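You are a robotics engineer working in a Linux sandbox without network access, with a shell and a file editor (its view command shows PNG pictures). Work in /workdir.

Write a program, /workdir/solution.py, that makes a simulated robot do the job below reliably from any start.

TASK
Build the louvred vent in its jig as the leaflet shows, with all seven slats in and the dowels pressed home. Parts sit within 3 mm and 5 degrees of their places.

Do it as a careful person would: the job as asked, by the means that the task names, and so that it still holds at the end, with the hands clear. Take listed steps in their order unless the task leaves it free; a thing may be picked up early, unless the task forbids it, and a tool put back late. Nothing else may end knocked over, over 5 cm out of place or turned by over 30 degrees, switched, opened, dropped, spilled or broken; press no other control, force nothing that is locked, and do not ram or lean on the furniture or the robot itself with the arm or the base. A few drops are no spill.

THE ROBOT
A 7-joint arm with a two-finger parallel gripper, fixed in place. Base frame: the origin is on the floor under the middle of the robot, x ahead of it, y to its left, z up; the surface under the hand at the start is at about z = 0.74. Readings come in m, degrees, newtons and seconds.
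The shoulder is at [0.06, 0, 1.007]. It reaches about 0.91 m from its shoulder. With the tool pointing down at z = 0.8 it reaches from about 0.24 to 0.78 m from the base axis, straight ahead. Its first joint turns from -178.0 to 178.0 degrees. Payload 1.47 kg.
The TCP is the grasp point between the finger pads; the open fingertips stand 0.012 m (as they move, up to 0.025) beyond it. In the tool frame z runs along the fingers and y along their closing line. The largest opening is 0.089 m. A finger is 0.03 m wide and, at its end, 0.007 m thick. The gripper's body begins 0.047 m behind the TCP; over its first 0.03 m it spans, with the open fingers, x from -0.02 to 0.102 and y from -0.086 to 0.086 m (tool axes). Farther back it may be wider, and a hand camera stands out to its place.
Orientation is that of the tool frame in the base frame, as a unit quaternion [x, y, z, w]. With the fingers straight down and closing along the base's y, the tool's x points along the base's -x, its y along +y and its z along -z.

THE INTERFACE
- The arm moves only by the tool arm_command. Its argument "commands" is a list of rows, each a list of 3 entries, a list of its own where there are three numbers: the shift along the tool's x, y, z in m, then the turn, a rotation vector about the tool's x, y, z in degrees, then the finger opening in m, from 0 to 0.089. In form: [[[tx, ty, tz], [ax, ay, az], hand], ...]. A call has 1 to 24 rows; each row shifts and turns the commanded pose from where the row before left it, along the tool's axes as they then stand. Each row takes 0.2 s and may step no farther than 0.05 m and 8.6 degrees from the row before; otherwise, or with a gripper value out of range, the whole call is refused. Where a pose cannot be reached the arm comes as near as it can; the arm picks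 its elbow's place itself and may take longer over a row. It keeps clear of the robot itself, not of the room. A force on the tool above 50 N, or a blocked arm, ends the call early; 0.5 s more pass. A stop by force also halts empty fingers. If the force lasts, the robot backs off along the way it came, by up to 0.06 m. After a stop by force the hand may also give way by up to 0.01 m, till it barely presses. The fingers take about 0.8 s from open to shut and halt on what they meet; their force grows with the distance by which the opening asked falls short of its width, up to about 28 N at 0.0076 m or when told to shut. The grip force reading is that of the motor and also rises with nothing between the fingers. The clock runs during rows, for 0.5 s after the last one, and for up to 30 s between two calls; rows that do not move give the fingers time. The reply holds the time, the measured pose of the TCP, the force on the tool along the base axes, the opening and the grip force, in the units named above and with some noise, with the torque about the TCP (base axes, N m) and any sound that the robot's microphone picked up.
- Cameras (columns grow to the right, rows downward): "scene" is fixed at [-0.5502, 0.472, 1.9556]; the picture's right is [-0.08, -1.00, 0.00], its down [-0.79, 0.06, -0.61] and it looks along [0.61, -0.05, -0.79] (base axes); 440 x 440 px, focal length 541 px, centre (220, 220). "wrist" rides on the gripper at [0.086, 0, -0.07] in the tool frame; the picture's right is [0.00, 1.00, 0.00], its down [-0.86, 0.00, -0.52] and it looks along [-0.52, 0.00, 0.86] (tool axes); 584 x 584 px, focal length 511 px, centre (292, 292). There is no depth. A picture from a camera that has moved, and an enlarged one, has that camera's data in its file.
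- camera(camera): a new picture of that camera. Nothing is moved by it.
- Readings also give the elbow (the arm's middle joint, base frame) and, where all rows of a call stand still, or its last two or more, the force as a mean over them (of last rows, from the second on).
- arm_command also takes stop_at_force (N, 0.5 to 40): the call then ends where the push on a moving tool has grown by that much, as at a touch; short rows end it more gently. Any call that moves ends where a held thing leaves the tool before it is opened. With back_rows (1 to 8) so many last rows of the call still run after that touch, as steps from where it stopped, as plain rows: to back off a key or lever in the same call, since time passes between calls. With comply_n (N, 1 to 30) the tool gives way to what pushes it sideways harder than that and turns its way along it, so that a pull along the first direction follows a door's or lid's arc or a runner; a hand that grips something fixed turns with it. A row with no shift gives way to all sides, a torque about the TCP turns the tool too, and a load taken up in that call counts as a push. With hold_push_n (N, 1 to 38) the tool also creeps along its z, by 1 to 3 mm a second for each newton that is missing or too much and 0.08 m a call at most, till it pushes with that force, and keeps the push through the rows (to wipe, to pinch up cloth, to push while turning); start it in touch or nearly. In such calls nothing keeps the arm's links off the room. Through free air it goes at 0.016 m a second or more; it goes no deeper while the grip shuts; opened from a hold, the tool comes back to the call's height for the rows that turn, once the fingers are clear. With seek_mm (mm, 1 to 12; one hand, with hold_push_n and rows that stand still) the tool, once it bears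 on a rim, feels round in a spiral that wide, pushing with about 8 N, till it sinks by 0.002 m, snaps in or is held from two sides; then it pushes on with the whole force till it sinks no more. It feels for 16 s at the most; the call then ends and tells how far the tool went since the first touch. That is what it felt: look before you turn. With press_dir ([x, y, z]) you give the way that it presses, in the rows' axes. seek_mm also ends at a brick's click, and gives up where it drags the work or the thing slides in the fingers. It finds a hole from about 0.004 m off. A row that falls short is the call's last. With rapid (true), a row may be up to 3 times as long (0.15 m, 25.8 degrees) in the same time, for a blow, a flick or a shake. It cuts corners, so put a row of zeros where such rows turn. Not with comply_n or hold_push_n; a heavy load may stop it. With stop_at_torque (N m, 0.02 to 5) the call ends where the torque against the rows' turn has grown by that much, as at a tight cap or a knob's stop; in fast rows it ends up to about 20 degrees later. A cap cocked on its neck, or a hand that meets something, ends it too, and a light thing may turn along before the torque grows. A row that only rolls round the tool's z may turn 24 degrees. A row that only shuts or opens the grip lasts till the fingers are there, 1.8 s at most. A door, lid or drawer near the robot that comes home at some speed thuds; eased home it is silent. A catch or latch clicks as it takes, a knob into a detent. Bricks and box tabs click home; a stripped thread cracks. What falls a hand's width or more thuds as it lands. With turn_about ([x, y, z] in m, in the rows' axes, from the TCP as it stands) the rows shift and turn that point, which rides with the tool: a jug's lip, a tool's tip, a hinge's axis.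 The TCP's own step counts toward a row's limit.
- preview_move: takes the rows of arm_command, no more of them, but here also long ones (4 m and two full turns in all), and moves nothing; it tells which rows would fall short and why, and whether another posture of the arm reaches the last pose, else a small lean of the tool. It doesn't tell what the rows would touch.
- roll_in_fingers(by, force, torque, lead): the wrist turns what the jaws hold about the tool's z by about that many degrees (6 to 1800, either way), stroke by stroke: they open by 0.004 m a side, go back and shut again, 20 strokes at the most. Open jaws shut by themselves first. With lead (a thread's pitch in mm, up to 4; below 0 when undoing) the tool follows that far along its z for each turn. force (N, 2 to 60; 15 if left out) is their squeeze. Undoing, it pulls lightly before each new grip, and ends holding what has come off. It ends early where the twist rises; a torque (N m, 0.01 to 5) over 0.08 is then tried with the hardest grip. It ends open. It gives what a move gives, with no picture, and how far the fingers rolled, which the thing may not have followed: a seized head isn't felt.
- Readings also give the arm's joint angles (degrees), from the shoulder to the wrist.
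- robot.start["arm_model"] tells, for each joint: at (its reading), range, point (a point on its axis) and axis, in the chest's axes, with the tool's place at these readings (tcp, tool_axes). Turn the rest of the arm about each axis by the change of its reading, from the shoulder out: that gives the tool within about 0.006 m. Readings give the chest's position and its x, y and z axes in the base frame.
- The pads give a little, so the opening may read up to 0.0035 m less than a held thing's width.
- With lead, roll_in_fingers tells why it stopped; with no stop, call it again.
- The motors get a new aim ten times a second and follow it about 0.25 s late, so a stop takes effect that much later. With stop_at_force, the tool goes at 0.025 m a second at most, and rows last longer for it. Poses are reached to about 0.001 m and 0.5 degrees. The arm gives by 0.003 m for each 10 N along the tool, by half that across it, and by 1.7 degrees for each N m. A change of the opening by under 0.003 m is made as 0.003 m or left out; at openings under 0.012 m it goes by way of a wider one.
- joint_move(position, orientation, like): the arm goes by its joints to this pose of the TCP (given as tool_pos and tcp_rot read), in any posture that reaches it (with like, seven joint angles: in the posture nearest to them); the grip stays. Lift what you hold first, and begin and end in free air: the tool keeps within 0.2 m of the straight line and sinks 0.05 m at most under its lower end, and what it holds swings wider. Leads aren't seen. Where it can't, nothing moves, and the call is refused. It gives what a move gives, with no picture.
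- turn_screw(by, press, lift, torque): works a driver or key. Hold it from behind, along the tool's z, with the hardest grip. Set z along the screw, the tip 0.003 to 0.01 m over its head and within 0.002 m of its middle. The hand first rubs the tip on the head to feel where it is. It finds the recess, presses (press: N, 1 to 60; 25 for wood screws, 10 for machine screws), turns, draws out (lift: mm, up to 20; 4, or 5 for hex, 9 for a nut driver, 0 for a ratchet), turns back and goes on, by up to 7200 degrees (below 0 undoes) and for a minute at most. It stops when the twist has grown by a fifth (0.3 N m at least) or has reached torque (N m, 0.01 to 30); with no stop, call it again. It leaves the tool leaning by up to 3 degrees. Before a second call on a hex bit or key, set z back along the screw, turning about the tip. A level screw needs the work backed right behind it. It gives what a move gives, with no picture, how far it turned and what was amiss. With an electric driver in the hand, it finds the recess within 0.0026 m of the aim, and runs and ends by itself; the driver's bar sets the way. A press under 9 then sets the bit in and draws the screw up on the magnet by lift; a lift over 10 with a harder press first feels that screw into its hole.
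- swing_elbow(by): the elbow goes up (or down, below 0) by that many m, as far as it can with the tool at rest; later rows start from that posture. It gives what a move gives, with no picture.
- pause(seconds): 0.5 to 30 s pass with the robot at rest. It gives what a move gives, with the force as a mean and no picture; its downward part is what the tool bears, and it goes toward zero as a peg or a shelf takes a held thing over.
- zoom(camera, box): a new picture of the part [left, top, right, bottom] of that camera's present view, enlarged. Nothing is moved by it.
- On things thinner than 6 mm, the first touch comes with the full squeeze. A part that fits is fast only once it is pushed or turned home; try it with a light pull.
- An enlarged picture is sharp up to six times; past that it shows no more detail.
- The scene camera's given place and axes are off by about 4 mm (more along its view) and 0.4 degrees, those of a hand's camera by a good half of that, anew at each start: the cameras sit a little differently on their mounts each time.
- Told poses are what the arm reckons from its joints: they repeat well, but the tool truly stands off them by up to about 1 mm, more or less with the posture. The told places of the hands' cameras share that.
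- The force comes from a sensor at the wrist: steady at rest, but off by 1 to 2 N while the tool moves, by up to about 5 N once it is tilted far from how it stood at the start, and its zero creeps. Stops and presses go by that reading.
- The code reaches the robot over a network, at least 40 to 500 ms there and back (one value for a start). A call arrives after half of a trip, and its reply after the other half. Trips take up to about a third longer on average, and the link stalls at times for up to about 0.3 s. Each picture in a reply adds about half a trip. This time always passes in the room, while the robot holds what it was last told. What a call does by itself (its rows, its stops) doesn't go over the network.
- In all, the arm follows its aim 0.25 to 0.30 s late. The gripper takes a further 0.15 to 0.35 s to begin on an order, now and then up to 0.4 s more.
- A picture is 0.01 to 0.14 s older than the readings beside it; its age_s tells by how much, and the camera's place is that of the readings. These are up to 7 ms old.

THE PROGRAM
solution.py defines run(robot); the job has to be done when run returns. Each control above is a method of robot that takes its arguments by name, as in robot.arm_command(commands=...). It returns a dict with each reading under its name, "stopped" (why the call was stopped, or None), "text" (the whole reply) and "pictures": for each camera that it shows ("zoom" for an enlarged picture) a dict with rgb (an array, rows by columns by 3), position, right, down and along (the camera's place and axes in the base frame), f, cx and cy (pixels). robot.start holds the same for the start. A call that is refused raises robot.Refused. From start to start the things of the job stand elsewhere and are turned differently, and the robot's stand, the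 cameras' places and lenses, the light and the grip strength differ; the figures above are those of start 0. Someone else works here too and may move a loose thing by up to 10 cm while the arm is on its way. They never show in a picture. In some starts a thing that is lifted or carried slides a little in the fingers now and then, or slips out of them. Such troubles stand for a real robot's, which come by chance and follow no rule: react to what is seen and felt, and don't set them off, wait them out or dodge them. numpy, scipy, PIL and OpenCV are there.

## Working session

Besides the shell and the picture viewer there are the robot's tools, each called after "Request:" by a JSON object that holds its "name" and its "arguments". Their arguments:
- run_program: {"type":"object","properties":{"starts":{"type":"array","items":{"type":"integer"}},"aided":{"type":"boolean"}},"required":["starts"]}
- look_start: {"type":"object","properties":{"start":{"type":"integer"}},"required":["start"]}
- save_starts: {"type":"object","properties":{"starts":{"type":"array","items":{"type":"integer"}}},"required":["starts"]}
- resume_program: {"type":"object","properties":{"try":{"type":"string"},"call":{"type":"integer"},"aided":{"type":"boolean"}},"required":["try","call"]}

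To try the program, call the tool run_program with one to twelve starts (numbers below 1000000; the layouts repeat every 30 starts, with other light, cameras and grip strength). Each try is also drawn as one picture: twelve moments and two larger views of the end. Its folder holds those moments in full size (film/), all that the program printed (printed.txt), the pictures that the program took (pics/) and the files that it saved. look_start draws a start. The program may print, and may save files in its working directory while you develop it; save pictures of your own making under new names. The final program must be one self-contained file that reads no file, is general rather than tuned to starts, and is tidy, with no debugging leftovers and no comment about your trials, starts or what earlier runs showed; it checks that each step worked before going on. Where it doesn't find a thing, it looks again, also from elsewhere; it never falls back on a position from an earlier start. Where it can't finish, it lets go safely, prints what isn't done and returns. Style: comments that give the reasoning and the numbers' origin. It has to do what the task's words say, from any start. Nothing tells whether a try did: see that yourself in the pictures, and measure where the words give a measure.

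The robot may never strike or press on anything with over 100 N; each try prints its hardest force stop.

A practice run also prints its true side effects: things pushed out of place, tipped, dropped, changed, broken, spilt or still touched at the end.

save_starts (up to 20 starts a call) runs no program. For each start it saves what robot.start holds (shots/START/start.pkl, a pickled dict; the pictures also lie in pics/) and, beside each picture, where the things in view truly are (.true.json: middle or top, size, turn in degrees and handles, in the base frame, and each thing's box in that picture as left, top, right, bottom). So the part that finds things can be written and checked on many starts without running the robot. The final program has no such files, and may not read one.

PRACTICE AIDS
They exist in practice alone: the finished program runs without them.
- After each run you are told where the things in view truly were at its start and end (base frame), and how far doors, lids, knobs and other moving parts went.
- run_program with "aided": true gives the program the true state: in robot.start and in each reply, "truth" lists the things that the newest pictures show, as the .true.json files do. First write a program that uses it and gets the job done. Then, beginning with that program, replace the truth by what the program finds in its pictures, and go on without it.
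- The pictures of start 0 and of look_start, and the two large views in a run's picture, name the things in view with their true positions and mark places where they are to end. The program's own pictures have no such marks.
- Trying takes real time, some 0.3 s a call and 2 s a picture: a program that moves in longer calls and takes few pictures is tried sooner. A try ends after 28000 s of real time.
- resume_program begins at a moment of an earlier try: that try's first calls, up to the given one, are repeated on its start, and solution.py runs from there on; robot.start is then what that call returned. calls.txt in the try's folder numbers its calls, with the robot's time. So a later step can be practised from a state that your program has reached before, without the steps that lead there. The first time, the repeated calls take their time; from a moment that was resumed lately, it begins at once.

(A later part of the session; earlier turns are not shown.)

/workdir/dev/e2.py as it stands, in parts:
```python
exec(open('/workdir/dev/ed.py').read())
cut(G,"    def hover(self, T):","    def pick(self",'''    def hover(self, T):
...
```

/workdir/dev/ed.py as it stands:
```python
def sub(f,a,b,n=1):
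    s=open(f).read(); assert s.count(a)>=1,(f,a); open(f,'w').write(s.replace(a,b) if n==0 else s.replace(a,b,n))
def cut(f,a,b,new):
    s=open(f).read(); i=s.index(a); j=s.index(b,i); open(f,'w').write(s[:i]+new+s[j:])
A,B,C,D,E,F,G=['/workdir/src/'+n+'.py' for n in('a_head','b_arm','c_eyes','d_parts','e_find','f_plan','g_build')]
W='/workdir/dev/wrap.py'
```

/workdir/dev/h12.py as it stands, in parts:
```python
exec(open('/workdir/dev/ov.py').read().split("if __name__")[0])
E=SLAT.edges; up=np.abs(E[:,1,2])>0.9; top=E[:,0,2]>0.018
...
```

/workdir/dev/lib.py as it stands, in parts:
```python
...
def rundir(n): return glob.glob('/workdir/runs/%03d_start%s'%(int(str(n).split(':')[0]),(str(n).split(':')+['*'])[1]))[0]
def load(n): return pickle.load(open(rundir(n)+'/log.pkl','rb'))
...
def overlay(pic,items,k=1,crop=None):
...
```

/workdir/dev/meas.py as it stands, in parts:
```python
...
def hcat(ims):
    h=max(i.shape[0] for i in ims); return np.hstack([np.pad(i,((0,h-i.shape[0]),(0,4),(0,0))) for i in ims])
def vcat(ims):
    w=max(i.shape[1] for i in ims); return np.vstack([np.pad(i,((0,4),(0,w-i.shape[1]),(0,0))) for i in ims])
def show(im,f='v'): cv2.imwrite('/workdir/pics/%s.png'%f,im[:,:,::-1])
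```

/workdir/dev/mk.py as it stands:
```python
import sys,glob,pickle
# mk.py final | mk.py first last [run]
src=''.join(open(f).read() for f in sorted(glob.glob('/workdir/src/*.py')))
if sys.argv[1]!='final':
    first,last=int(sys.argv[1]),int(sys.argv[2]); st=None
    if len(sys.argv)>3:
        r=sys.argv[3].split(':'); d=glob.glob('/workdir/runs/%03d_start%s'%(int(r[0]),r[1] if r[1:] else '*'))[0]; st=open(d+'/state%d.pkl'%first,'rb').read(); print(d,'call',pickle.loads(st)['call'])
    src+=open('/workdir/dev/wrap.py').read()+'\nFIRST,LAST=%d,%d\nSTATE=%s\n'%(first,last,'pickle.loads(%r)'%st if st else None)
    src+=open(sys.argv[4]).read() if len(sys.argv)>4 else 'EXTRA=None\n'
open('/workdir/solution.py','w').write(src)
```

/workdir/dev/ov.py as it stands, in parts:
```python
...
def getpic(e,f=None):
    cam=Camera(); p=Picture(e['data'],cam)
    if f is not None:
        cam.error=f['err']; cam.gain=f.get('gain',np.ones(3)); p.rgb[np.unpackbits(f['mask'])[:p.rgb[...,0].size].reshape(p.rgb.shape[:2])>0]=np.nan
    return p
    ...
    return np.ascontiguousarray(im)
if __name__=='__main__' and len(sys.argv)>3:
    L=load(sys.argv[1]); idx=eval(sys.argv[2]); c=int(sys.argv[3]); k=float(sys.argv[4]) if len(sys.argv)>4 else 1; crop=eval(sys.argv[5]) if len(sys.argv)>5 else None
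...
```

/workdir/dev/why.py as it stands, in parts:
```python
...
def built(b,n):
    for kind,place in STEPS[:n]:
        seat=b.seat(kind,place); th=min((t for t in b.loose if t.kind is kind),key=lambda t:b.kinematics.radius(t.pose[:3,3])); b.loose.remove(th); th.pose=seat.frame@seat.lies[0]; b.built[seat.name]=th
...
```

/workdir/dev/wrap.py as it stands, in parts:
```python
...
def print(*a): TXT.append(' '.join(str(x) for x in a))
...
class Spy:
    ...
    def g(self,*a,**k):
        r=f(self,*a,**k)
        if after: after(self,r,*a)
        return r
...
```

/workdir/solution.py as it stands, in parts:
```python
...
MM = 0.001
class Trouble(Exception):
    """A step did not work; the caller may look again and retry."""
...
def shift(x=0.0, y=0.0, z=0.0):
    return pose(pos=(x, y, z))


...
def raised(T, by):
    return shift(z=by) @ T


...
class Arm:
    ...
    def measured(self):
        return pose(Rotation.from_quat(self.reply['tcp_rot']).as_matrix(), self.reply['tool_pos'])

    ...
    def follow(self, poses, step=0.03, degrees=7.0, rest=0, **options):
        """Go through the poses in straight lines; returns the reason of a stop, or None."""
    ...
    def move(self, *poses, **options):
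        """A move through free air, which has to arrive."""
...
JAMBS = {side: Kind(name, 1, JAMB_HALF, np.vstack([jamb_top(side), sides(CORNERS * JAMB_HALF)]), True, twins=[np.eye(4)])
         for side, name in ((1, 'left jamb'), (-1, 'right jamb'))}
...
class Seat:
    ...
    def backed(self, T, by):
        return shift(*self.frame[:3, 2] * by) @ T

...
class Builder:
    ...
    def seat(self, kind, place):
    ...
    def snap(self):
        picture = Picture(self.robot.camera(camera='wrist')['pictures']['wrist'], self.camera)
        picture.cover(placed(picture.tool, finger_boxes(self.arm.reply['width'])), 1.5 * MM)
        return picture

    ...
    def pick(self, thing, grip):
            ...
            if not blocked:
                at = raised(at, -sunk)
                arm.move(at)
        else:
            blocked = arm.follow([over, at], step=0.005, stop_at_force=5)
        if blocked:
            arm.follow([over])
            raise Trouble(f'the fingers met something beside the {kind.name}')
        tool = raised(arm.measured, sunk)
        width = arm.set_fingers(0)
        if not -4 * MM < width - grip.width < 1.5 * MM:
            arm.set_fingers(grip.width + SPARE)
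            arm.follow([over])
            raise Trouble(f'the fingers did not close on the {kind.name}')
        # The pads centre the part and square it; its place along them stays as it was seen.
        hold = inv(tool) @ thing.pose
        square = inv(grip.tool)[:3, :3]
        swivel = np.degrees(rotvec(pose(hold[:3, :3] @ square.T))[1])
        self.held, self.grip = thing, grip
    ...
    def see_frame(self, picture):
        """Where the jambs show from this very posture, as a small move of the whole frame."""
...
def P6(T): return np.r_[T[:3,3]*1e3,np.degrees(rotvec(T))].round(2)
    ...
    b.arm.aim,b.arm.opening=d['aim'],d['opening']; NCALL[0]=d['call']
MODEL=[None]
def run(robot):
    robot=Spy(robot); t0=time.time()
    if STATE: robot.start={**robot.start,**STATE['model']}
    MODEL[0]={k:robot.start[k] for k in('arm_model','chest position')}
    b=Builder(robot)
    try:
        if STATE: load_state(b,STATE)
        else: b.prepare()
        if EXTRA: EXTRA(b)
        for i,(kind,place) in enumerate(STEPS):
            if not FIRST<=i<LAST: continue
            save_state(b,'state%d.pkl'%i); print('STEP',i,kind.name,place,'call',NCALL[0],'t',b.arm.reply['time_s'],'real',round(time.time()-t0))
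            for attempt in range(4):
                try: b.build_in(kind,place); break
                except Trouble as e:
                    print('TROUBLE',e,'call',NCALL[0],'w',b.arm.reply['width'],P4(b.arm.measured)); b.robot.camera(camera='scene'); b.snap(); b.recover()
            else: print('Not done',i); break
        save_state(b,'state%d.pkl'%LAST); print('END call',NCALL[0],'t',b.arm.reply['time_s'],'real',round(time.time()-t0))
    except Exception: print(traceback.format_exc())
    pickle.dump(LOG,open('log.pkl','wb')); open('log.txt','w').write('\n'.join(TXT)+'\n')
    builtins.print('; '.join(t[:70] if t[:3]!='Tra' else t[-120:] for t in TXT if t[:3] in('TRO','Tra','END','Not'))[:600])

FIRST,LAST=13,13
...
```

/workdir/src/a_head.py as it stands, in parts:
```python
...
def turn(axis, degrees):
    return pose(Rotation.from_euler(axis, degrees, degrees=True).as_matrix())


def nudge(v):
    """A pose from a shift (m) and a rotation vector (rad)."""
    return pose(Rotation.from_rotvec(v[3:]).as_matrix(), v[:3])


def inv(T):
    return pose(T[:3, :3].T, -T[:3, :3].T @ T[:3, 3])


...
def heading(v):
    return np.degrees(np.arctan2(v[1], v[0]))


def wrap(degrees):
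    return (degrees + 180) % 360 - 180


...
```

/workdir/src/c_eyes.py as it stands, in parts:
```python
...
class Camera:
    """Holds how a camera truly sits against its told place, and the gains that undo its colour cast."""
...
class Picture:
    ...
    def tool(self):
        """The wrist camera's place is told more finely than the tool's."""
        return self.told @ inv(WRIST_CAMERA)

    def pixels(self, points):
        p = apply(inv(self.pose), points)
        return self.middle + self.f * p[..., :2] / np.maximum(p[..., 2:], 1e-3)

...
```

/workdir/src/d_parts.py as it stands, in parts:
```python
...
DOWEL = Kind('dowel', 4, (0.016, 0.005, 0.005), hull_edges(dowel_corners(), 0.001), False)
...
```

```bash
cd /workdir && export OMP_NUM_THREADS=1 OPENBLAS_NUM_THREADS=1 && grep -A22 "STEP 11" runs/023_start13/log.txt | cut -c1-260; cat > dev/d1.py <<'EOF'
exec(open('/workdir/dev/lib.py').read())
import re
nums=lambda s:np.array([float(x) for x in re.findall(r'-?\d+\.?\d*(?:e-?\d+)?',s)])
for d in sorted(glob.glob('/workdir/runs/%03d_start*'%int(sys.argv[1]))):
    L=pickle.load(open(d+'/log.pkl','rb')); jig=None
    for l in open(d+'/log.txt'):
        if l.startswith('JIG'): jig=nums(l)[:4]
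        if l.startswith('STEP'): step=int(l.split()[1])
        if 'fit see_frame' in l: v=nums(l); pic=int(v[0]); dr=v[1:4]; sh=v[-2:]
        if 'entered True dowel' in l:
            e=nums(l); tool=Picture(L[pic]['data'],Camera()).tool; J=turn('z',jig[3])[:3,:3]
            ax=tool[:3,0]*[1,1,0]; ax/=np.linalg.norm(ax); ay=np.cross([0,0,1],ax)
            w=J@e
            print(d[-7:],step,'head %4.0f'%wrap(heading(ax)-jig[3]),'final x %5.1f y %5.1f left %4.1f'%(w@ax,w@ay,e[2]),' drift x %5.1f y %5.1f z %5.1f'%(dr@ax,dr@ay,dr[2]),sh,' final-drift %5.1f %5.1f'%((w-dr)@ax,(w-dr)@ay))
EOF
python dev/d1.py 23
```

```text
STEP 11 dowel (1, -1) call 248 t 528.1 real 666
    at [531.1  91.8 831.7 -36.5] q [ 29  13   0 139 -96  52 148] off [ 0.01 -0.47 -0.47]
    close pick pic 56 [-0.2  -0.06  0.    0.    0.   -1.16]
    call 255 t 546.5 F [3.7, -1.4, -1.9] M [-0.06, 0.09, -0.14] w 0.0203 
    call 256 t 548.7 F [3.8, -1.0, -1.4] M [-0.07, 0.13, -0.19] w 0.0203 stopped in row 8: the force on the tool changed by as much as was aske
  picked dowel grip [  20.48   -0.     22.06   -0.   -120.     -0.  ] cost 0.0 w 0.0099
    at [196.  432.5 849.  135.1] q [ 47  25  41 111 -39  77 -28] off [-0.17 -0.45  0.08]
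    fit see_frame pic 57 d [-0.21 -0.05 -0.28  0.    0.   -0.02] share 0.91 n 200
    call 266 t 568.7 F [2.6, -0.8, -0.6] M [0.05, 0.17, -0.05] w 0.0099 stopped in row 10: it sank and bears again, or is held from two sides;
    TEXT 266  [0.151, 0.1561, 1.2431] | joints allow a turn about the tool's z of: [210.0, -160.0] | the tool went since the first touch: [-0.0008, 0.0001, -0.0091] | chest position: [-0.0, 0.0001, 1.0072] | chest axes: [[1.0, 0.0, 0.0], [0.0, 1.0, 0.0], [0.0,
  entered True dowel [-0.26 -0.33  7.13]
    at [211.2 417.3 857.  135. ] q [ 71   4   0 131   0  44 -65] off [-0.06 -0.12  0.2 ]
    call 271 t 578.7 F [0.1, -0.8, 0.0] M [0.06, 0.02, 0.0] w 0.0 stopped in row 10: the force on the tool changed by as much as was ask
  pressed, left -0.6
    at [302.3 475.2 972.3 135. ] q [ 62  11  -2 104   7  64 -77] off [ 0.23 -0.18 -0.57]
    fit look_into_jig pic 58 d [-0.24  0.24  0.    0.    0.   -0.15] share 0.69 n 178
    fit look_into_jig pic 58 d [-0.31 -0.12  0.    0.    0.   -0.02] share 0.97 n 216
  frame [('left jamb', array([-0.6, 82.1, 23. , -0.1])), ('right jamb', array([ -0.7, -82.1,  23. ,  -0. ]))]
    fit see_seated pic 58 d [ 0.05 -0.07  0.12  0.   -0.   -0.  ] share 0.95 n 42
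  checked, left -0.0
STEP 12 dowel (1, 1) call 288 t 601.1 real 757
    at [710.7 243.5 832.7  53.8] q [  18   38   -4   99   99   33 -124] off [-0.75  0.24  0.02]
    close pick pic 59 [ 0.54  0.38  0.    0.    0.   -0.47]
_start0 11 head   90 final x  -2.6 y   1.7 left  5.5  drift x   0.5 y   0.7 z  -0.6 [  0.84 195.  ]  final-drift  -3.1   0.9
_start0 12 head   90 final x   1.3 y   0.2 left  7.3  drift x   0.4 y   0.3 z  -1.1 [  0.79 172.  ]  final-drift   1.0  -0.1
_start0 13 head  -90 final x   1.0 y   0.1 left  7.8  drift x   1.0 y  -0.0 z  -0.8 [  0.83 180.  ]  final-drift  -0.0   0.2
_start0 14 head  -90 final x  -6.0 y  -0.1 left 10.8  drift x   0.4 y   0.2 z  -0.4 [  0.85 190.  ]  final-drift  -6.4  -0.3
start13 11 head   90 final x  -0.3 y   0.3 left  7.1  drift x   0.1 y   0.2 z  -0.3 [  0.91 200.  ]  final-drift  -0.4   0.1
start13 12 head   90 final x  -1.0 y   0.7 left  4.9  drift x  -0.2 y  -0.1 z  -0.5 [  0.87 188.  ]  final-drift  -0.8   0.7
start13 13 head  -90 final x  -0.3 y   0.4 left  6.8  drift x   0.2 y   0.2 z  -0.3 [  0.91 193.  ]  final-drift  -0.5   0.2
start13 14 head   90 final x   0.3 y   0.4 left  7.3  drift x   0.0 y   0.3 z  -0.4 [  0.9 114. ]  final-drift   0.2   0.2
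start14 11 head   90 final x  -0.8 y   0.1 left  6.6  drift x  -0.0 y  -0.3 z  -0.4 [  0.92 182.  ]  final-drift  -0.8   0.4
start14 12 head   90 final x  -0.6 y   0.0 left  7.2  drift x   0.2 y  -0.5 z  -0.5 [  0.85 191.  ]  final-drift  -0.8   0.5
start14 13 head  -90 final x   0.3 y   0.4 left  7.2  drift x  -0.1 y  -0.2 z  -0.4 [  0.9 209. ]  final-drift   0.4   0.7
start14 14 head   90 final x  -0.3 y  -0.5 left  6.6  drift x  -0.2 y  -0.4 z  -0.2 [  0.91 116.  ]  final-drift  -0.0  -0.1
start19 11 head   90 final x   0.6 y   0.1 left  7.4  drift x   0.5 y   0.1 z  -0.0 [  0.88 206.  ]  final-drift   0.1  -0.0
start19 12 head  -90 final x   1.6 y  -1.7 left  6.2  drift x   0.2 y  -0.2 z  -0.7 [  0.96 123.  ]  final-drift   1.4  -1.5
start19 13 head  -90 final x   0.5 y  -0.6 left  6.2  drift x   0.5 y  -0.8 z  -0.4 [  0.92 198.  ]  final-drift   0.1   0.2
start19 14 head   90 final x   0.0 y   1.1 left  7.0  drift x  -0.1 y   0.6 z  -0.2 [  0.89 112.  ]  final-drift   0.2   0.5
_start4 11 head   90 final x  -1.5 y   0.2 left  8.1  drift x   0.7 y  -0.2 z   0.1 [  0.76 161.  ]  final-drift  -2.3   0.4
_start4 12 head   90 final x   0.6 y  -0.5 left  6.7  drift x   0.4 y  -0.1 z  -0.1 [  0.79 170.  ]  final-drift   0.2  -0.4
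_start4 13 head  -90 final x   9.3 y   1.0 left -5.0  drift x  -0.7 y  -0.2 z  -0.2 [  0.85 186.  ]  final-drift  10.0   1.2
_start4 13 head  -90 final x  -5.1 y  -0.0 left 12.8  drift x  -0.3 y  -0.2 z  -0.2 [  0.79 173.  ]  final-drift  -4.7   0.1
_start4 14 head  -90 final x   2.2 y  -0.2 left  4.5  drift x  -0.4 y  -0.0 z  -0.7 [  0.68 142.  ]  final-drift   2.6  -0.2
_start5 11 head   89 final x  -3.1 y   1.7 left 10.7  drift x   1.0 y   0.6 z   0.2 [  0.84 189.  ]  final-drift  -4.0   1.1
_start5 12 head   90 final x   0.7 y   0.6 left  6.2  drift x   0.3 y   0.7 z  -1.2 [  0.88 189.  ]  final-drift   0.4  -0.1
_start5 13 head  -90 final x   1.0 y   0.1 left  6.4  drift x   1.4 y   0.1 z  -1.2 [  0.93 208.  ]  final-drift  -0.4  -0.1
_start5 14 head   90 final x   1.7 y  -0.4 left  6.4  drift x   1.0 y  -0.3 z  -0.7 [  0.91 117.  ]  final-drift   0.8  -0.0
_start6 11 head   90 final x  -0.2 y  -0.1 left  6.4  drift x   0.2 y   0.3 z  -0.7 [  0.91 207.  ]  final-drift  -0.4  -0.3
_start6 12 head   90 final x  -3.0 y   1.0 left  5.5  drift x  -0.3 y   0.2 z  -0.9 [  0.86 181.  ]  final-drift  -2.7   0.8
_start6 13 head  -90 final x   1.4 y  -0.2 left  6.3  drift x   1.0 y  -0.1 z  -0.5 [  0.9 196. ]  final-drift   0.4  -0.1
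_start6 14 head  -90 final x   0.0 y  -0.2 left  7.2  drift x   0.2 y   0.1 z  -0.7 [  0.72 162.  ]  final-drift  -0.2  -0.4
```

```bash
cd /workdir && export OMP_NUM_THREADS=1 OPENBLAS_NUM_THREADS=1 && cat > dev/d2.py <<'EOF'
exec(open('/workdir/dev/ov.py').read().split("if __name__")[0])
import re
nums=lambda s:np.array([float(x) for x in re.findall(r'-?\d+\.?\d*(?:e-?\d+)?',s)])
ims=[]
for r in eval(sys.argv[1]):
    d=rundir(r); L=load(r)
    for l in open(d+'/log.txt'):
        if l.startswith('STEP'): step=int(l.split()[1])
        if 'picked dowel' in l: g=nums(l)
        if 'fit see_frame' in l: pic=int(nums(l)[0])
        if 'entered True dowel' in l:
            e=L[pic]; p=getpic(e,e['fits'][0]); p.rgb=e['data']['rgb'].astype(np.float32)
            G=nudge(np.r_[g[:3]*1e-3,np.radians(g[3:6])]); T=p.tool@inv(G)
            c=p.pixels(T[:3,3]).round().astype(int)
            im=overlay(p,[(DOWEL.edges[::3],T)],3,(c[0]-45,c[1]-75,c[0]+45,c[1]+55)); cv2.putText(im,'%s %d %s'%(r,step,nums(l)[:2]),(2,14),0,.45,(255,255,0),1); ims.append(im)
c=7
while len(ims)%c: ims.append(ims[0]*0)
show(vcat([hcat(ims[i:i+c]) for i in range(0,len(ims),c)]))
EOF
python dev/d2.py "['23:0','23:4','23:5','23:6','23:13']"
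```

```text
(no output)
```

View /workdir/pics/v.png

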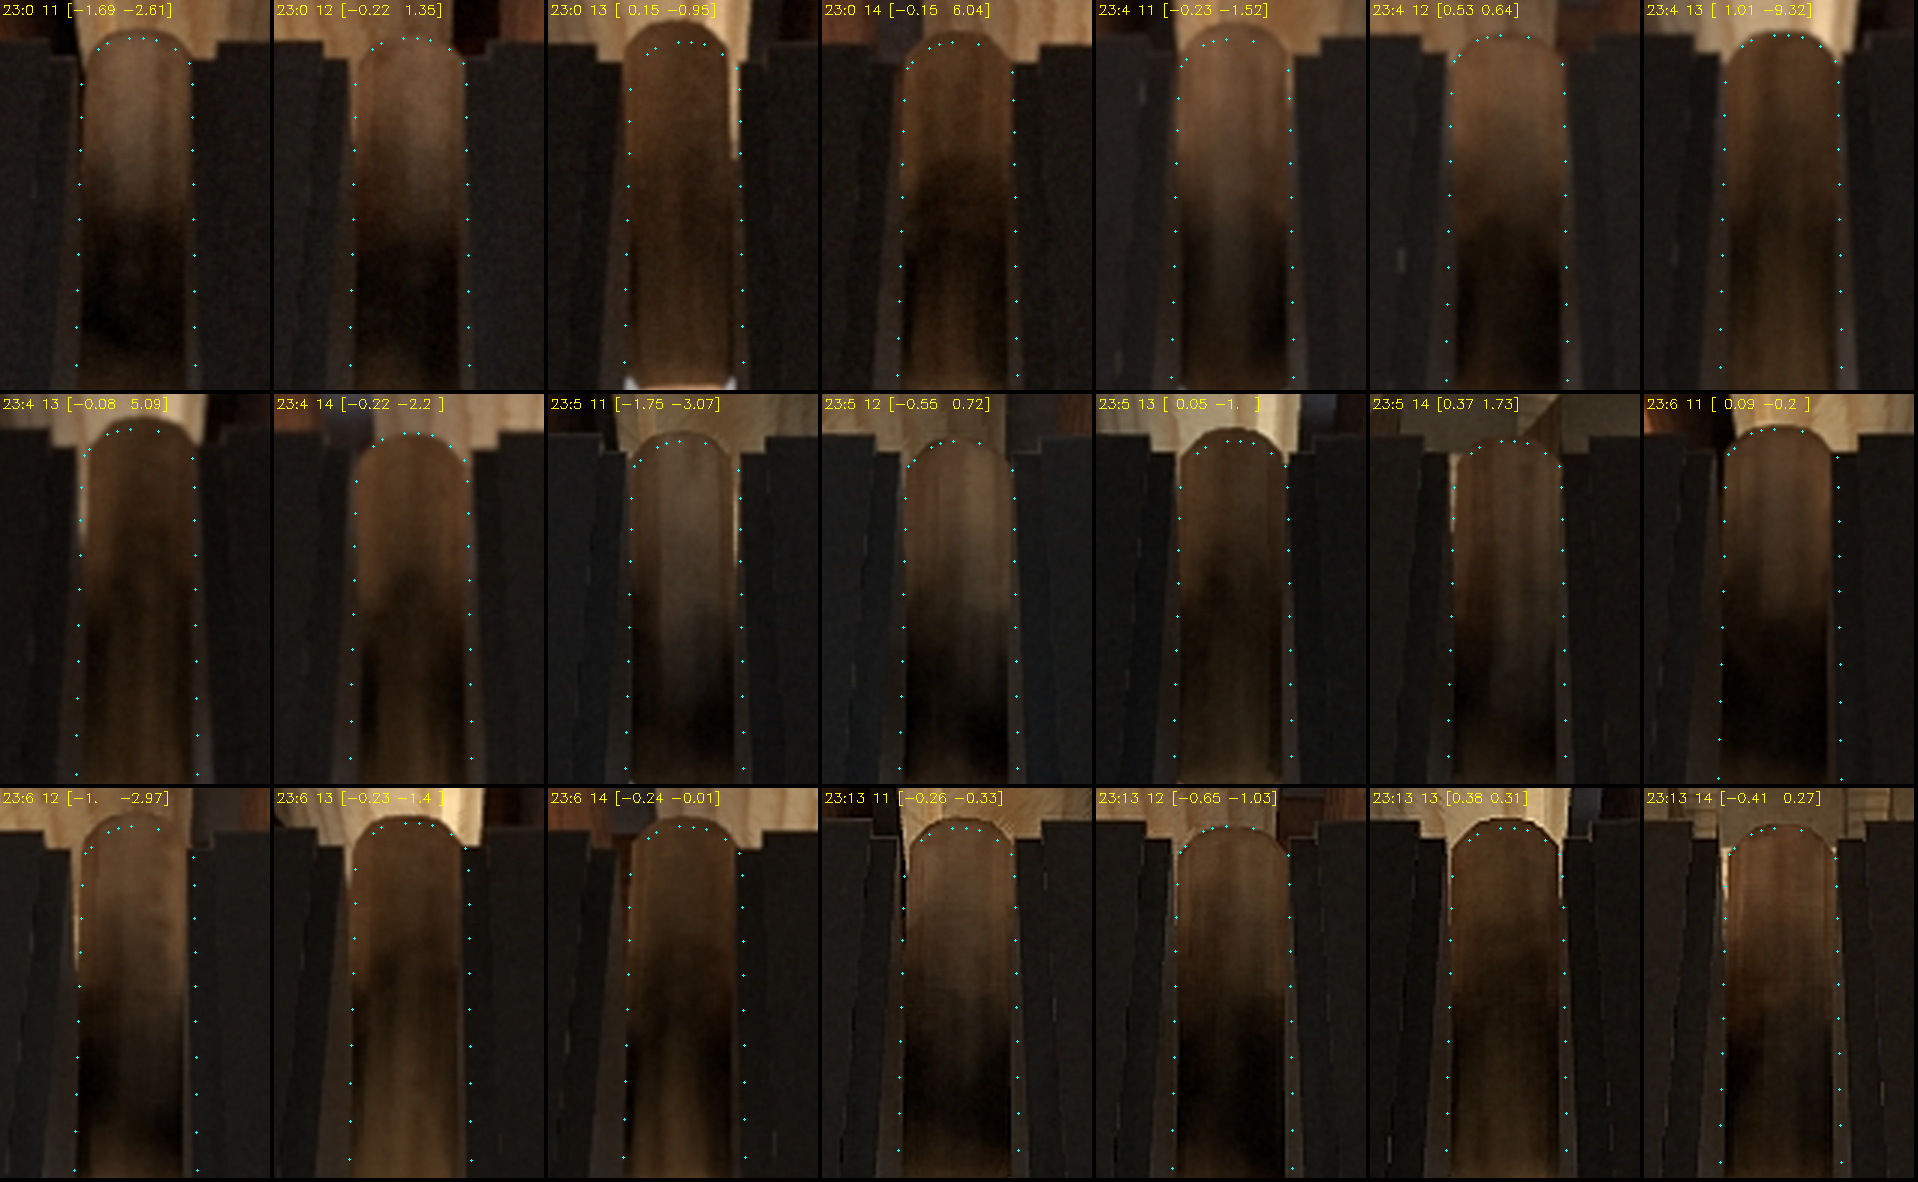

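```bash
cd /workdir && awk '/STEP 12/,/STEP 13/' runs/021_start8/log.txt | grep -E "call|entered|seat error|TROUBLE|picked" | grep -v TEXT | cut -c1-130 | head -70; echo; awk '/STEP 14/,/STEP 15/' runs/021_start7/log.txt | grep -E "call|entered|seat error|TROUBLE|picked" | grep -v TEXT | cut -c1-130 | head -40; grep -h "went since" runs/023_start[04]/log.txt | sed 's/.*first touch/ /' | cut -c1-40; grep -h -B3 "entered True dowel" runs/023_start[04]/log.txt | grep call | cut -c1-170
```

```text
STEP 12 dowel (1, 1) call 389 t 804.2 real 1040
    call 394 t 815.7 F [1.4, -0.1, 0.6] M [-0.08, 0.13, 0.18] w 0.0195 
    call 395 t 817.8 F [1.0, 0.1, 1.0] M [-0.08, 0.09, 0.13] w 0.0195 stopped in row 7: the force on the tool changed by as much a
  picked dowel grip [-20.48   0.    22.06 155.88   0.    90.  ] cost 0.0 w 0.0101
    call 403 t 833.1 F [-0.3, 0.1, 0.0] M [-0.03, -0.05, -0.03] w 0.0101 
    call 404 t 835.7 F [0.2, -2.0, 4.7] M [-0.12, -0.06, -0.05] w 0.0101 
    seat error 15.7 0.2 0.2
  entered False aim (0, 0) drift [ 0.13  0.51 -0.08  0.02]
    call 406 t 837.6 F [-0.4, 0.2, -0.3] M [-0.04, -0.07, -0.03] w 0.0101 
    call 409 t 840.8 F [-0.2, -0.1, -0.1] M [0.0, -0.04, -0.02] w 0.0101 
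    call 410 t 843.3 F [-1.7, -1.3, 6.9] M [-0.22, -0.06, -0.11] w 0.0097 
    seat error 17.6 2.0 0.2
  entered False aim (1.5, 0) drift [-0.04  0.7  -0.18  0.02]
    call 412 t 845.4 F [-0.5, 0.1, -0.5] M [-0.05, -0.09, -0.02] w 0.0097 
    call 415 t 848.5 F [-0.4, -0.2, 0.5] M [0.05, -0.04, 0.01] w 0.0097 
    call 416 t 850.9 F [0.7, 0.6, 0.5] M [-0.02, -0.08, -0.01] w 0.0097 stopped in row 9: the force on the tool changed by as much
    seat error 16.1 0.9 0.1
  entered False aim (-1.5, 0) drift [-0.06  0.84 -0.31  0.02]
    call 418 t 852.9 F [-0.3, 0.0, 0.0] M [-0.01, -0.04, -0.02] w 0.0097 
    call 424 t 858.8 F [-0.1, -0.3, 0.0] M [0.03, -0.02, -0.01] w 0.0097 
    call 425 t 859.7 F [-0.2, 0.0, 0.1] M [0.0, -0.02, -0.02] w 0.0097 
    call 426 t 860.7 F [-0.1, -0.2, 0.1] M [0.02, -0.01, -0.01] w 0.0097 
    call 427 t 861.6 F [-0.2, -0.1, 0.1] M [0.01, -0.02, -0.02] w 0.0097 
    call 428 t 864.1 F [-1.1, -1.0, 3.3] M [-0.06, -0.06, -0.03] w 0.0097 
    seat error 17.5 2.1 0.2
  entered False aim (0, 1.4) drift [-0.02  0.95 -0.02  0.03]
    call 430 t 866.1 F [-0.2, 0.0, 0.1] M [-0.01, -0.03, -0.03] w 0.0097 
    call 436 t 872.0 F [0.1, -0.2, 0.4] M [0.03, 0.03, -0.03] w 0.0097 
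    call 437 t 872.9 F [-0.2, -0.2, 0.3] M [0.02, -0.01, -0.02] w 0.0097 
    call 438 t 873.8 F [-0.1, -0.3, 0.3] M [0.04, 0.0, -0.02] w 0.0097 
    call 439 t 874.7 F [-0.2, -0.2, 0.4] M [0.03, -0.01, -0.02] w 0.0097 
    call 440 t 877.3 F [-0.4, 0.0, 0.1] M [0.0, -0.06, -0.01] w 0.0097 
    seat error 16.9 1.6 0.2
  entered False aim (0, -1.4) drift [ 0.13  0.38 -0.04  0.02]
    call 442 t 879.5 F [-0.3, 0.1, 0.4] M [0.0, -0.03, -0.02] w 0.0097 
TROUBLE the far left dowel does not go in call 442 w 0.0097 [381.  545.1 850.6 135.1]
    call 454 t 898.0 F [1.1, -0.2, 0.1] M [0.0, 0.08, 0.12] w 0.0155 
    call 481 t 950.3 F [1.1, -0.2, 0.9] M [-0.12, 0.1, 0.13] w 0.0195 
    call 482 t 952.4 F [1.2, -0.5, 1.1] M [-0.06, 0.09, 0.14] w 0.0195 stopped in row 7: the force on the tool changed by as much 
  picked dowel grip [-20.48   0.    22.06 155.88   0.    90.  ] cost 0.0 w 0.0101
    call 486 t 959.5 F [1.0, -0.3, 2.1] M [-0.18, -0.01, 0.06] w 0.0 stopped in row 12: the held thing left the tool; the commande
TROUBLE the part slipped out of the fingers call 486 w 0.0 [463.4 130.4 861.2  92.3]
    call 492 t 966.7 F [1.3, -0.3, 1.2] M [-0.11, 0.07, 0.08] w 0.016 
    call 534 t 1045.3 F [1.7, -0.8, 2.9] M [-0.23, -0.12, 0.08] w 0.0204 
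    call 535 t 1047.6 F [1.7, -0.3, 3.1] M [-0.23, -0.07, 0.13] w 0.0204 stopped in row 8: the force on the tool changed by as muc
  picked dowel grip [-20.48   0.    22.06 155.88   0.    90.  ] cost 0.0 w 0.0101
    call 543 t 1062.3 F [-0.1, -0.3, 0.4] M [0.06, 0.0, 0.0] w 0.0101 
    call 544 t 1064.9 F [-1.2, -1.8, 7.1] M [-0.12, 0.03, -0.08] w 0.0101 
    seat error 17.6 1.0 0.2
  entered False aim (0, 0) drift [-0.24  0.7  -0.08  0.03]
    call 546 t 1066.9 F [-0.3, 0.0, 0.5] M [0.02, -0.01, -0.02] w 0.0101 
    call 549 t 1070.0 F [0.0, -0.4, 0.5] M [0.07, 0.02, -0.01] w 0.0101 
    call 550 t 1072.5 F [-1.8, -2.4, 6.6] M [-0.08, -0.03, -0.03] w 0.0101 
    seat error 17.8 1.5 0.1
  entered False aim (1.5, 0) drift [ 0.13  0.76 -0.29  0.03]
    call 552 t 1074.5 F [0.0, -0.4, 0.2] M [0.05, 0.01, -0.01] w 0.0101 
    call 555 t 1077.6 F [0.1, -0.4, 0.8] M [0.08, 0.04, -0.01] w 0.0101 
    call 556 t 1080.2 F [-1.9, -2.4, 7.4] M [-0.06, -0.03, -0.03] w 0.0101 
    seat error 17.5 1.6 0.1
  entered False aim (-1.5, 0) drift [ 0.01  0.58 -0.16  0.03]
    call 558 t 1082.3 F [-0.3, -0.5, 0.6] M [0.1, 0.0, 0.01] w 0.0101 
    call 561 t 1085.4 F [-0.3, -0.2, 0.2] M [0.04, -0.02, 0.0] w 0.0101 
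    call 562 t 1088.0 F [-1.1, -2.7, 6.9] M [-0.03, 0.07, -0.07] w 0.0101 
    seat error 17.5 2.5 0.2
  entered False aim (0, 1.4) drift [ 0.12  0.79 -0.03  0.04]
    call 564 t 1089.9 F [-0.1, -0.4, 0.5] M [0.08, 0.01, -0.01] w 0.0101 
    call 568 t 1094.0 F [-0.1, -0.2, 0.4] M [0.04, 0.01, -0.01] w 0.0101 
    call 569 t 1094.9 F [-0.5, 0.0, 0.5] M [0.02, -0.04, 0.0] w 0.0101 
    call 570 t 1097.4 F [1.5, -1.7, 1.2] M [0.04, -0.04, 0.01] w 0.0101 
    call 571 t 1099.1 F [1.3, -3.0, 3.6] M [0.03, -0.06, 0.01] w 0.0101 

STEP 14 dowel (-1, 1) call 414 t 944.0 real 1200
    call 418 t 956.2 F [0.0, 1.0, -0.9] M [-0.17, -0.03, -0.03] w 0.02 
    call 419 t 958.7 F [0.2, 0.9, -0.1] M [-0.15, -0.01, -0.03] w 0.02 stopped in row 9: the force on the tool changed by as much 
  picked dowel grip [   1.27   -0.     23.9    -0.   -165.     -0.  ] cost 0.5 w 0.0099
    call 427 t 981.5 F [0.3, 1.1, -0.8] M [-0.19, 0.02, -0.02] w 0.0099 stopped in row 20: the force on the tool changed by as muc
    call 435 t 997.1 F [0.1, 4.2, -3.7] M [-0.74, -0.27, -0.27] w 0.0204 
    call 436 t 999.4 F [0.5, 4.1, -3.2] M [-0.73, -0.24, -0.3] w 0.0204 stopped in row 7: the force on the tool changed by as much
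  picked dowel grip [  20.48   -0.     22.06   -0.   -120.     -0.  ] cost 0.0 w 0.0099
    call 444 t 1015.2 F [-0.3, -0.6, -0.3] M [0.09, -0.03, -0.01] w 0.0099 
    call 445 t 1017.9 F [-2.8, -0.3, 5.7] M [0.26, 0.02, 0.03] w 0.0099 
    seat error 16.3 1.0 0.3
  entered False aim (0, 0) drift [-0.35  0.08 -0.87  0.02]
    call 447 t 1020.2 F [-0.6, -0.7, -0.2] M [0.1, -0.07, -0.04] w 0.0099 
    call 450 t 1023.7 F [-0.4, -0.7, -0.5] M [0.13, -0.05, -0.02] w 0.0099 
    call 451 t 1026.3 F [-0.5, -1.0, -0.2] M [0.14, -0.05, -0.02] w 0.0099 stopped in row 9: the force on the tool changed by as m
    seat error 17.5 2.5 0.2
  entered False aim (1.5, 0) drift [-0.25 -0.21 -0.92  0.01]
    call 453 t 1028.5 F [-0.3, -0.6, -0.8] M [0.14, -0.03, -0.02] w 0.0099 
TROUBLE a pose was not reached call 458 w 0.0099 [556.  -98.7 852.6 -89.4]
    call 465 t 1048.8 F [0.3, 4.3, -3.0] M [-0.71, -0.24, -0.29] w 0.0099 stopped in row 21: the force on the tool changed by as m
    call 468 t 1054.8 F [0.6, 4.4, -3.9] M [-0.78, -0.26, -0.34] w 0.0155 
    call 510 t 1142.7 F [0.5, 4.1, -3.9] M [-0.75, -0.26, -0.29] w 0.02 
    call 511 t 1145.3 F [0.3, 4.3, -2.8] M [-0.72, -0.25, -0.3] w 0.02 stopped in row 9: the force on the tool changed by as much 
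  picked dowel grip [  20.48   -0.     22.06   -0.   -120.     -0.  ] cost 0.0 w 0.0099
    call 519 t 1161.1 F [-0.4, -0.7, -0.3] M [0.11, -0.04, -0.02] w 0.0099 
    call 520 t 1163.8 F [0.1, -0.9, 1.0] M [0.14, 0.0, 0.01] w 0.0099 
    call 521 t 1165.7 F [-1.5, -0.2, 3.3] M [0.17, 0.0, 0.01] w 0.0099 
    seat error 7.9 0.7 0.3
  entered True aim (0, 0) drift [-0.19  0.12 -0.95  0.02]
    call 527 t 1176.1 F [-0.1, 0.3, 0.6] M [-0.03, 0.08, 0.01] w 0.0 stopped in row 10: the force on the tool changed by as much a
STEP 15 cover strip (1, 0) call 544 t 1200.4 real 1564
 : [0.0013, -0.0015, -0.0072] | chest po
 : [-0.0004, 0.0009, -0.0088] | chest po
 : [0.0006, 0.0, -0.0057] | chest positi
 : [0.0006, -0.0019, -0.0106] | chest po
 : [-0.0002, 0.0005, -0.0056] | chest po
 : [0.0086, -0.0057, -0.0228] | chest po
 : [-0.0032, 0.003, -0.0064] | chest pos
    call 266 t 663.4 F [0.5, 1.9, -0.5] M [-0.13, -0.01, -0.05] w 0.01 stopped in row 10: it sank and bears again, or is held from two sides;
    call 303 t 741.1 F [0.2, 1.2, 0.5] M [-0.08, -0.01, -0.03] w 0.01 stopped in row 10: it sank and bears again, or is held from two sides;
    call 358 t 860.5 F [-0.5, 1.5, 1.1] M [-0.15, -0.05, 0.06] w 0.01 stopped in row 10: it sank and bears again, or is held from two sides;
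    call 443 t 1056.6 F [-2.6, 0.5, 4.6] M [-0.13, -0.01, 0.05] w 0.01 
    call 270 t 623.1 F [1.7, 0.3, 0.6] M [0.03, 0.1, -0.03] w 0.0099 stopped in row 10: it sank and bears again, or is held from two sides;
    call 307 t 692.3 F [1.2, 0.1, 0.6] M [-0.01, 0.13, -0.07] w 0.0099 stopped in row 10: it sank and bears again, or is held from two sides;
    call 349 t 788.2 F [0.5, -0.5, 0.1] M [0.06, 0.02, -0.05] w 0.0099 stopped in row 10: it sank and bears again, or is held from two sides;
    call 400 t 905.4 F [0.3, -0.3, 0.4] M [0.11, 0.09, -0.05] w 0.0096 stopped in row 10: it sank and bears again, or is held from two sides;
    call 458 t 1044.7 F [-2.3, 5.3, 5.1] M [0.37, 0.16, -0.16] w 0.0099 
```

```bash
cd /workdir && cat dev/x4.py; cat runs/024_start4/log.txt | tail -20 | cut -c1-200; cat shots/0/pics/*scene.true.json | python -c "
import json,sys
d=json.load(sys.stdin); print(d.keys())
for t in d['things']:
    if 'dowel' in t['name'] or 'block' in t['name']: print(t)"
```

```text
def EXTRA(b):
    arm=b.arm
    def truth(tag,name='dowel'):
        r=b.robot.camera(camera='wrist'); arm.reply={**arm.reply,**{k:r[k] for k in ('tool_pos','tcp_rot')}}; T=arm.measured@b.hold
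        c=[np.array(t['centre']) for t in r['truth'] if t['name']==name]
        if c:
            c=min(c,key=lambda c:np.linalg.norm(c-T[:3,3])); builtins.print('  ',tag,'true-believed in dowel frame',(apply(inv(T),c)*1e3).round(1),'base',((c-T[:3,3])*1e3).round(1))
        return r
    for k in (13,14):
        seat=b.seat(DOWEL,STEPS[k][1]); thing,grip,lie=b.plan(seat); T0=thing.pose
        b.pick(thing,grip); builtins.print('hold',P6(b.hold@grip.tool),'level',b.level,'q',arm.joints.round()); truth('lifted')
        b.travel(b.before(seat,lie)); r=truth('hover')
        for t in r['truth']:
            if t['name']=='jamb': builtins.print('   jamb',((np.array(t['centre'])-b.built['right jamb'].pose[:3,3])*1e3).round(1),t['yaw'],P4(b.built['right jamb'].pose))
        b.set_down(thing.pose); b.loose.pop()
    at [680.  321.3 832.3   2.2] q [  29   38    1   99 -109   24  127] off [ 0.28  0.13 -0.07]
    close pick pic 0 [ 0.61 -0.36  0.    0.    0.   -0.38]
    call 337 t 748.8 F [0.7, -0.3, 0.4] M [0.0, 0.14, 0.03] w 0.0195 
    call 338 t 751.6 F [0.4, -0.1, 0.8] M [-0.02, 0.08, 0.01] w 0.0195 stopped in row 9: the force on the tool changed by as much as was aske
  picked dowel grip [  18.14   -0.     23.13   -0.   -125.     -0.  ] cost 0.5 w 0.0099
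Traceback (most recent call last):
  File "solution.py", line 1803, in run
    if EXTRA: EXTRA(b)
              ~~~~~^^^
  File "solution.py", line 1829, in EXTRA
    b.pick(thing,grip); builtins.print('hold',P6(b.hold@grip.tool),'level',b.level,'q',arm.joints.round()); truth('lifted')
                                                                                                            ~~~~~^^^^^^^^^^
  File "solution.py", line 1822, in truth
    r=b.robot.camera(camera='wrist'); arm.reply={**arm.reply,**{k:r[k] for k in ('tool_pos','tcp_rot')}}; T=arm.measured@b.hold
                                                                  ~^^^
KeyError: 'tool_pos'

dict_keys(['time_s', 'things'])
{'name': 'dowel', 'centre': [0.357, 0.192, 0.745], 'size': [0.01, 0.01, 0.032], 'yaw': 132.0, 'tilt': 90, 'foot_top_z': [0.74, 0.75]}
{'name': 'dowel', 'centre': [0.696, 0.191, 0.745], 'size': [0.01, 0.01, 0.032], 'yaw': -138.0, 'tilt': 90, 'foot_top_z': [0.74, 0.75]}
{'name': 'dowel', 'centre': [0.744, 0.023, 0.745], 'size': [0.01, 0.01, 0.032], 'yaw': 51.0, 'tilt': 90, 'foot_top_z': [0.74, 0.75]}
```

```bash
cd /workdir && export OMP_NUM_THREADS=1 OPENBLAS_NUM_THREADS=1 && python - <<'EOF'
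exec(open('dev/ed.py').read())
sub(W,"            if not FIRST<=i<LAST: continue\n","            if not FIRST<=i<LAST or i in SKIP: continue\n")
sub(W,"MODEL=[None]\n","MODEL=[None]; SKIP=()\n")
sub(G,"        tool = raised(arm.measured, sunk)\n","        tool = raised(arm.measured, sunk)\n        self.sunk = sunk\n")
EOF
cat > dev/x5.py <<'EOF'
EXTRA=None; SKIP=range(4,11)
def truth(b,tag,seat=None):
    r=b.robot.camera(camera='wrist'); tool=Picture(r['pictures']['wrist'],b.camera).tool; T=tool@b.hold
    ax=tool[:3,0]*[1,1,0]; ax/=np.linalg.norm(ax); F=np.array([ax,np.cross([0,0,1],ax),[0,0,1]])
    c=[t for t in r['truth'] if t['name']=='dowel']; out=''
    if c:
        t=min(c,key=lambda t:np.linalg.norm(t['centre']-T[:3,3])); out='dowel true-believed %s tilt %s yaw %.0f'%((F@(t['centre']-T[:3,3])*1e3).round(1),t['tilt'],wrap(t['yaw']-heading(ax)))
    if seat:
        side=1 if 'left' in seat.name else -1; J=b.built[JAMBS[side].name].pose
        for t in r['truth']:
            if t['name']=='jamb' and np.linalg.norm(t['centre']-J[:3,3])<.02: out+=' jamb %s yaw %.1f'%((F@(t['centre']-J[:3,3])*1e3).round(1),(t['yaw']-heading(J[:3,0])+90)%180-90)
    print('  DW',tag,out)
_pk=Builder.pick
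def _pick(s,t,g):
    _pk(s,t,g)
    if t.kind is DOWEL: print('  DW sunk %.1f'%(s.sunk*1e3),'hold',P6(s.hold@g.tool)); truth(s,'lifted')
Builder.pick=_pick
def insert_dowel(self,seat,lie):
    arm,way=self.arm,seat.frame[:3,2]
    drift=self.see_frame(self.snap()); truth(self,'hover',seat)
    home=drift@seat.frame@lie@inv(self.hold)
    ax=home[:3,0]*[1,1,0]; ax/=np.linalg.norm(ax); F=np.array([ax,np.cross([0,0,1],ax),[0,0,1]])
    print('  DW drift',(F@((drift@seat.frame)[:3,3]-seat.frame[:3,3])*1e3).round(1))
    self.engaged=seat
    for off in (0,2.7,-2.7,5.4,-5.4):
        arm.move(shift(*ax*off*MM)@seat.backed(home,seat.travel+0.004),step=0.006,rest=3)
        idle=np.array(arm.reply['ft_force']); stuck=0
        for i in range(30):
            felt=np.array(arm.reply['ft_force'])-idle; at=arm.measured[:3,3]-home[:3,3]; left=at@way
            if felt@way>0.8 or i%4==0: print('    DW step',i,'at',(F@at*1e3).round(1),'felt',(F@felt).round(1))
            stuck+=felt@way>3
            if left<seat.most+1.5*MM or stuck>(3 if left>seat.least else 0): break
            arm.follow([shift(*0.35*MM*(felt-way*(felt@way))-way*np.clip(0.3*(4-felt@way),-1,1)*MM)@arm.aim],rest=2)
        print('  DW off',off,'end',(F@at*1e3).round(1),'felt',(F@felt).round(1)); truth(self,'end',seat)
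        if left<seat.least: return
        arm.move(seat.backed(arm.aim,0.006))
    raise Trouble('dowel does not go in')
Builder.insert_dowel=insert_dowel
EOF
python dev/mk.py 0 15 2>/dev/null; sed -i 's/^EXTRA=None$//' solution.py; cat dev/x5.py >> solution.py; python -c "import ast;ast.parse(open('/workdir/solution.py').read())"
```

```text
(no output)
```

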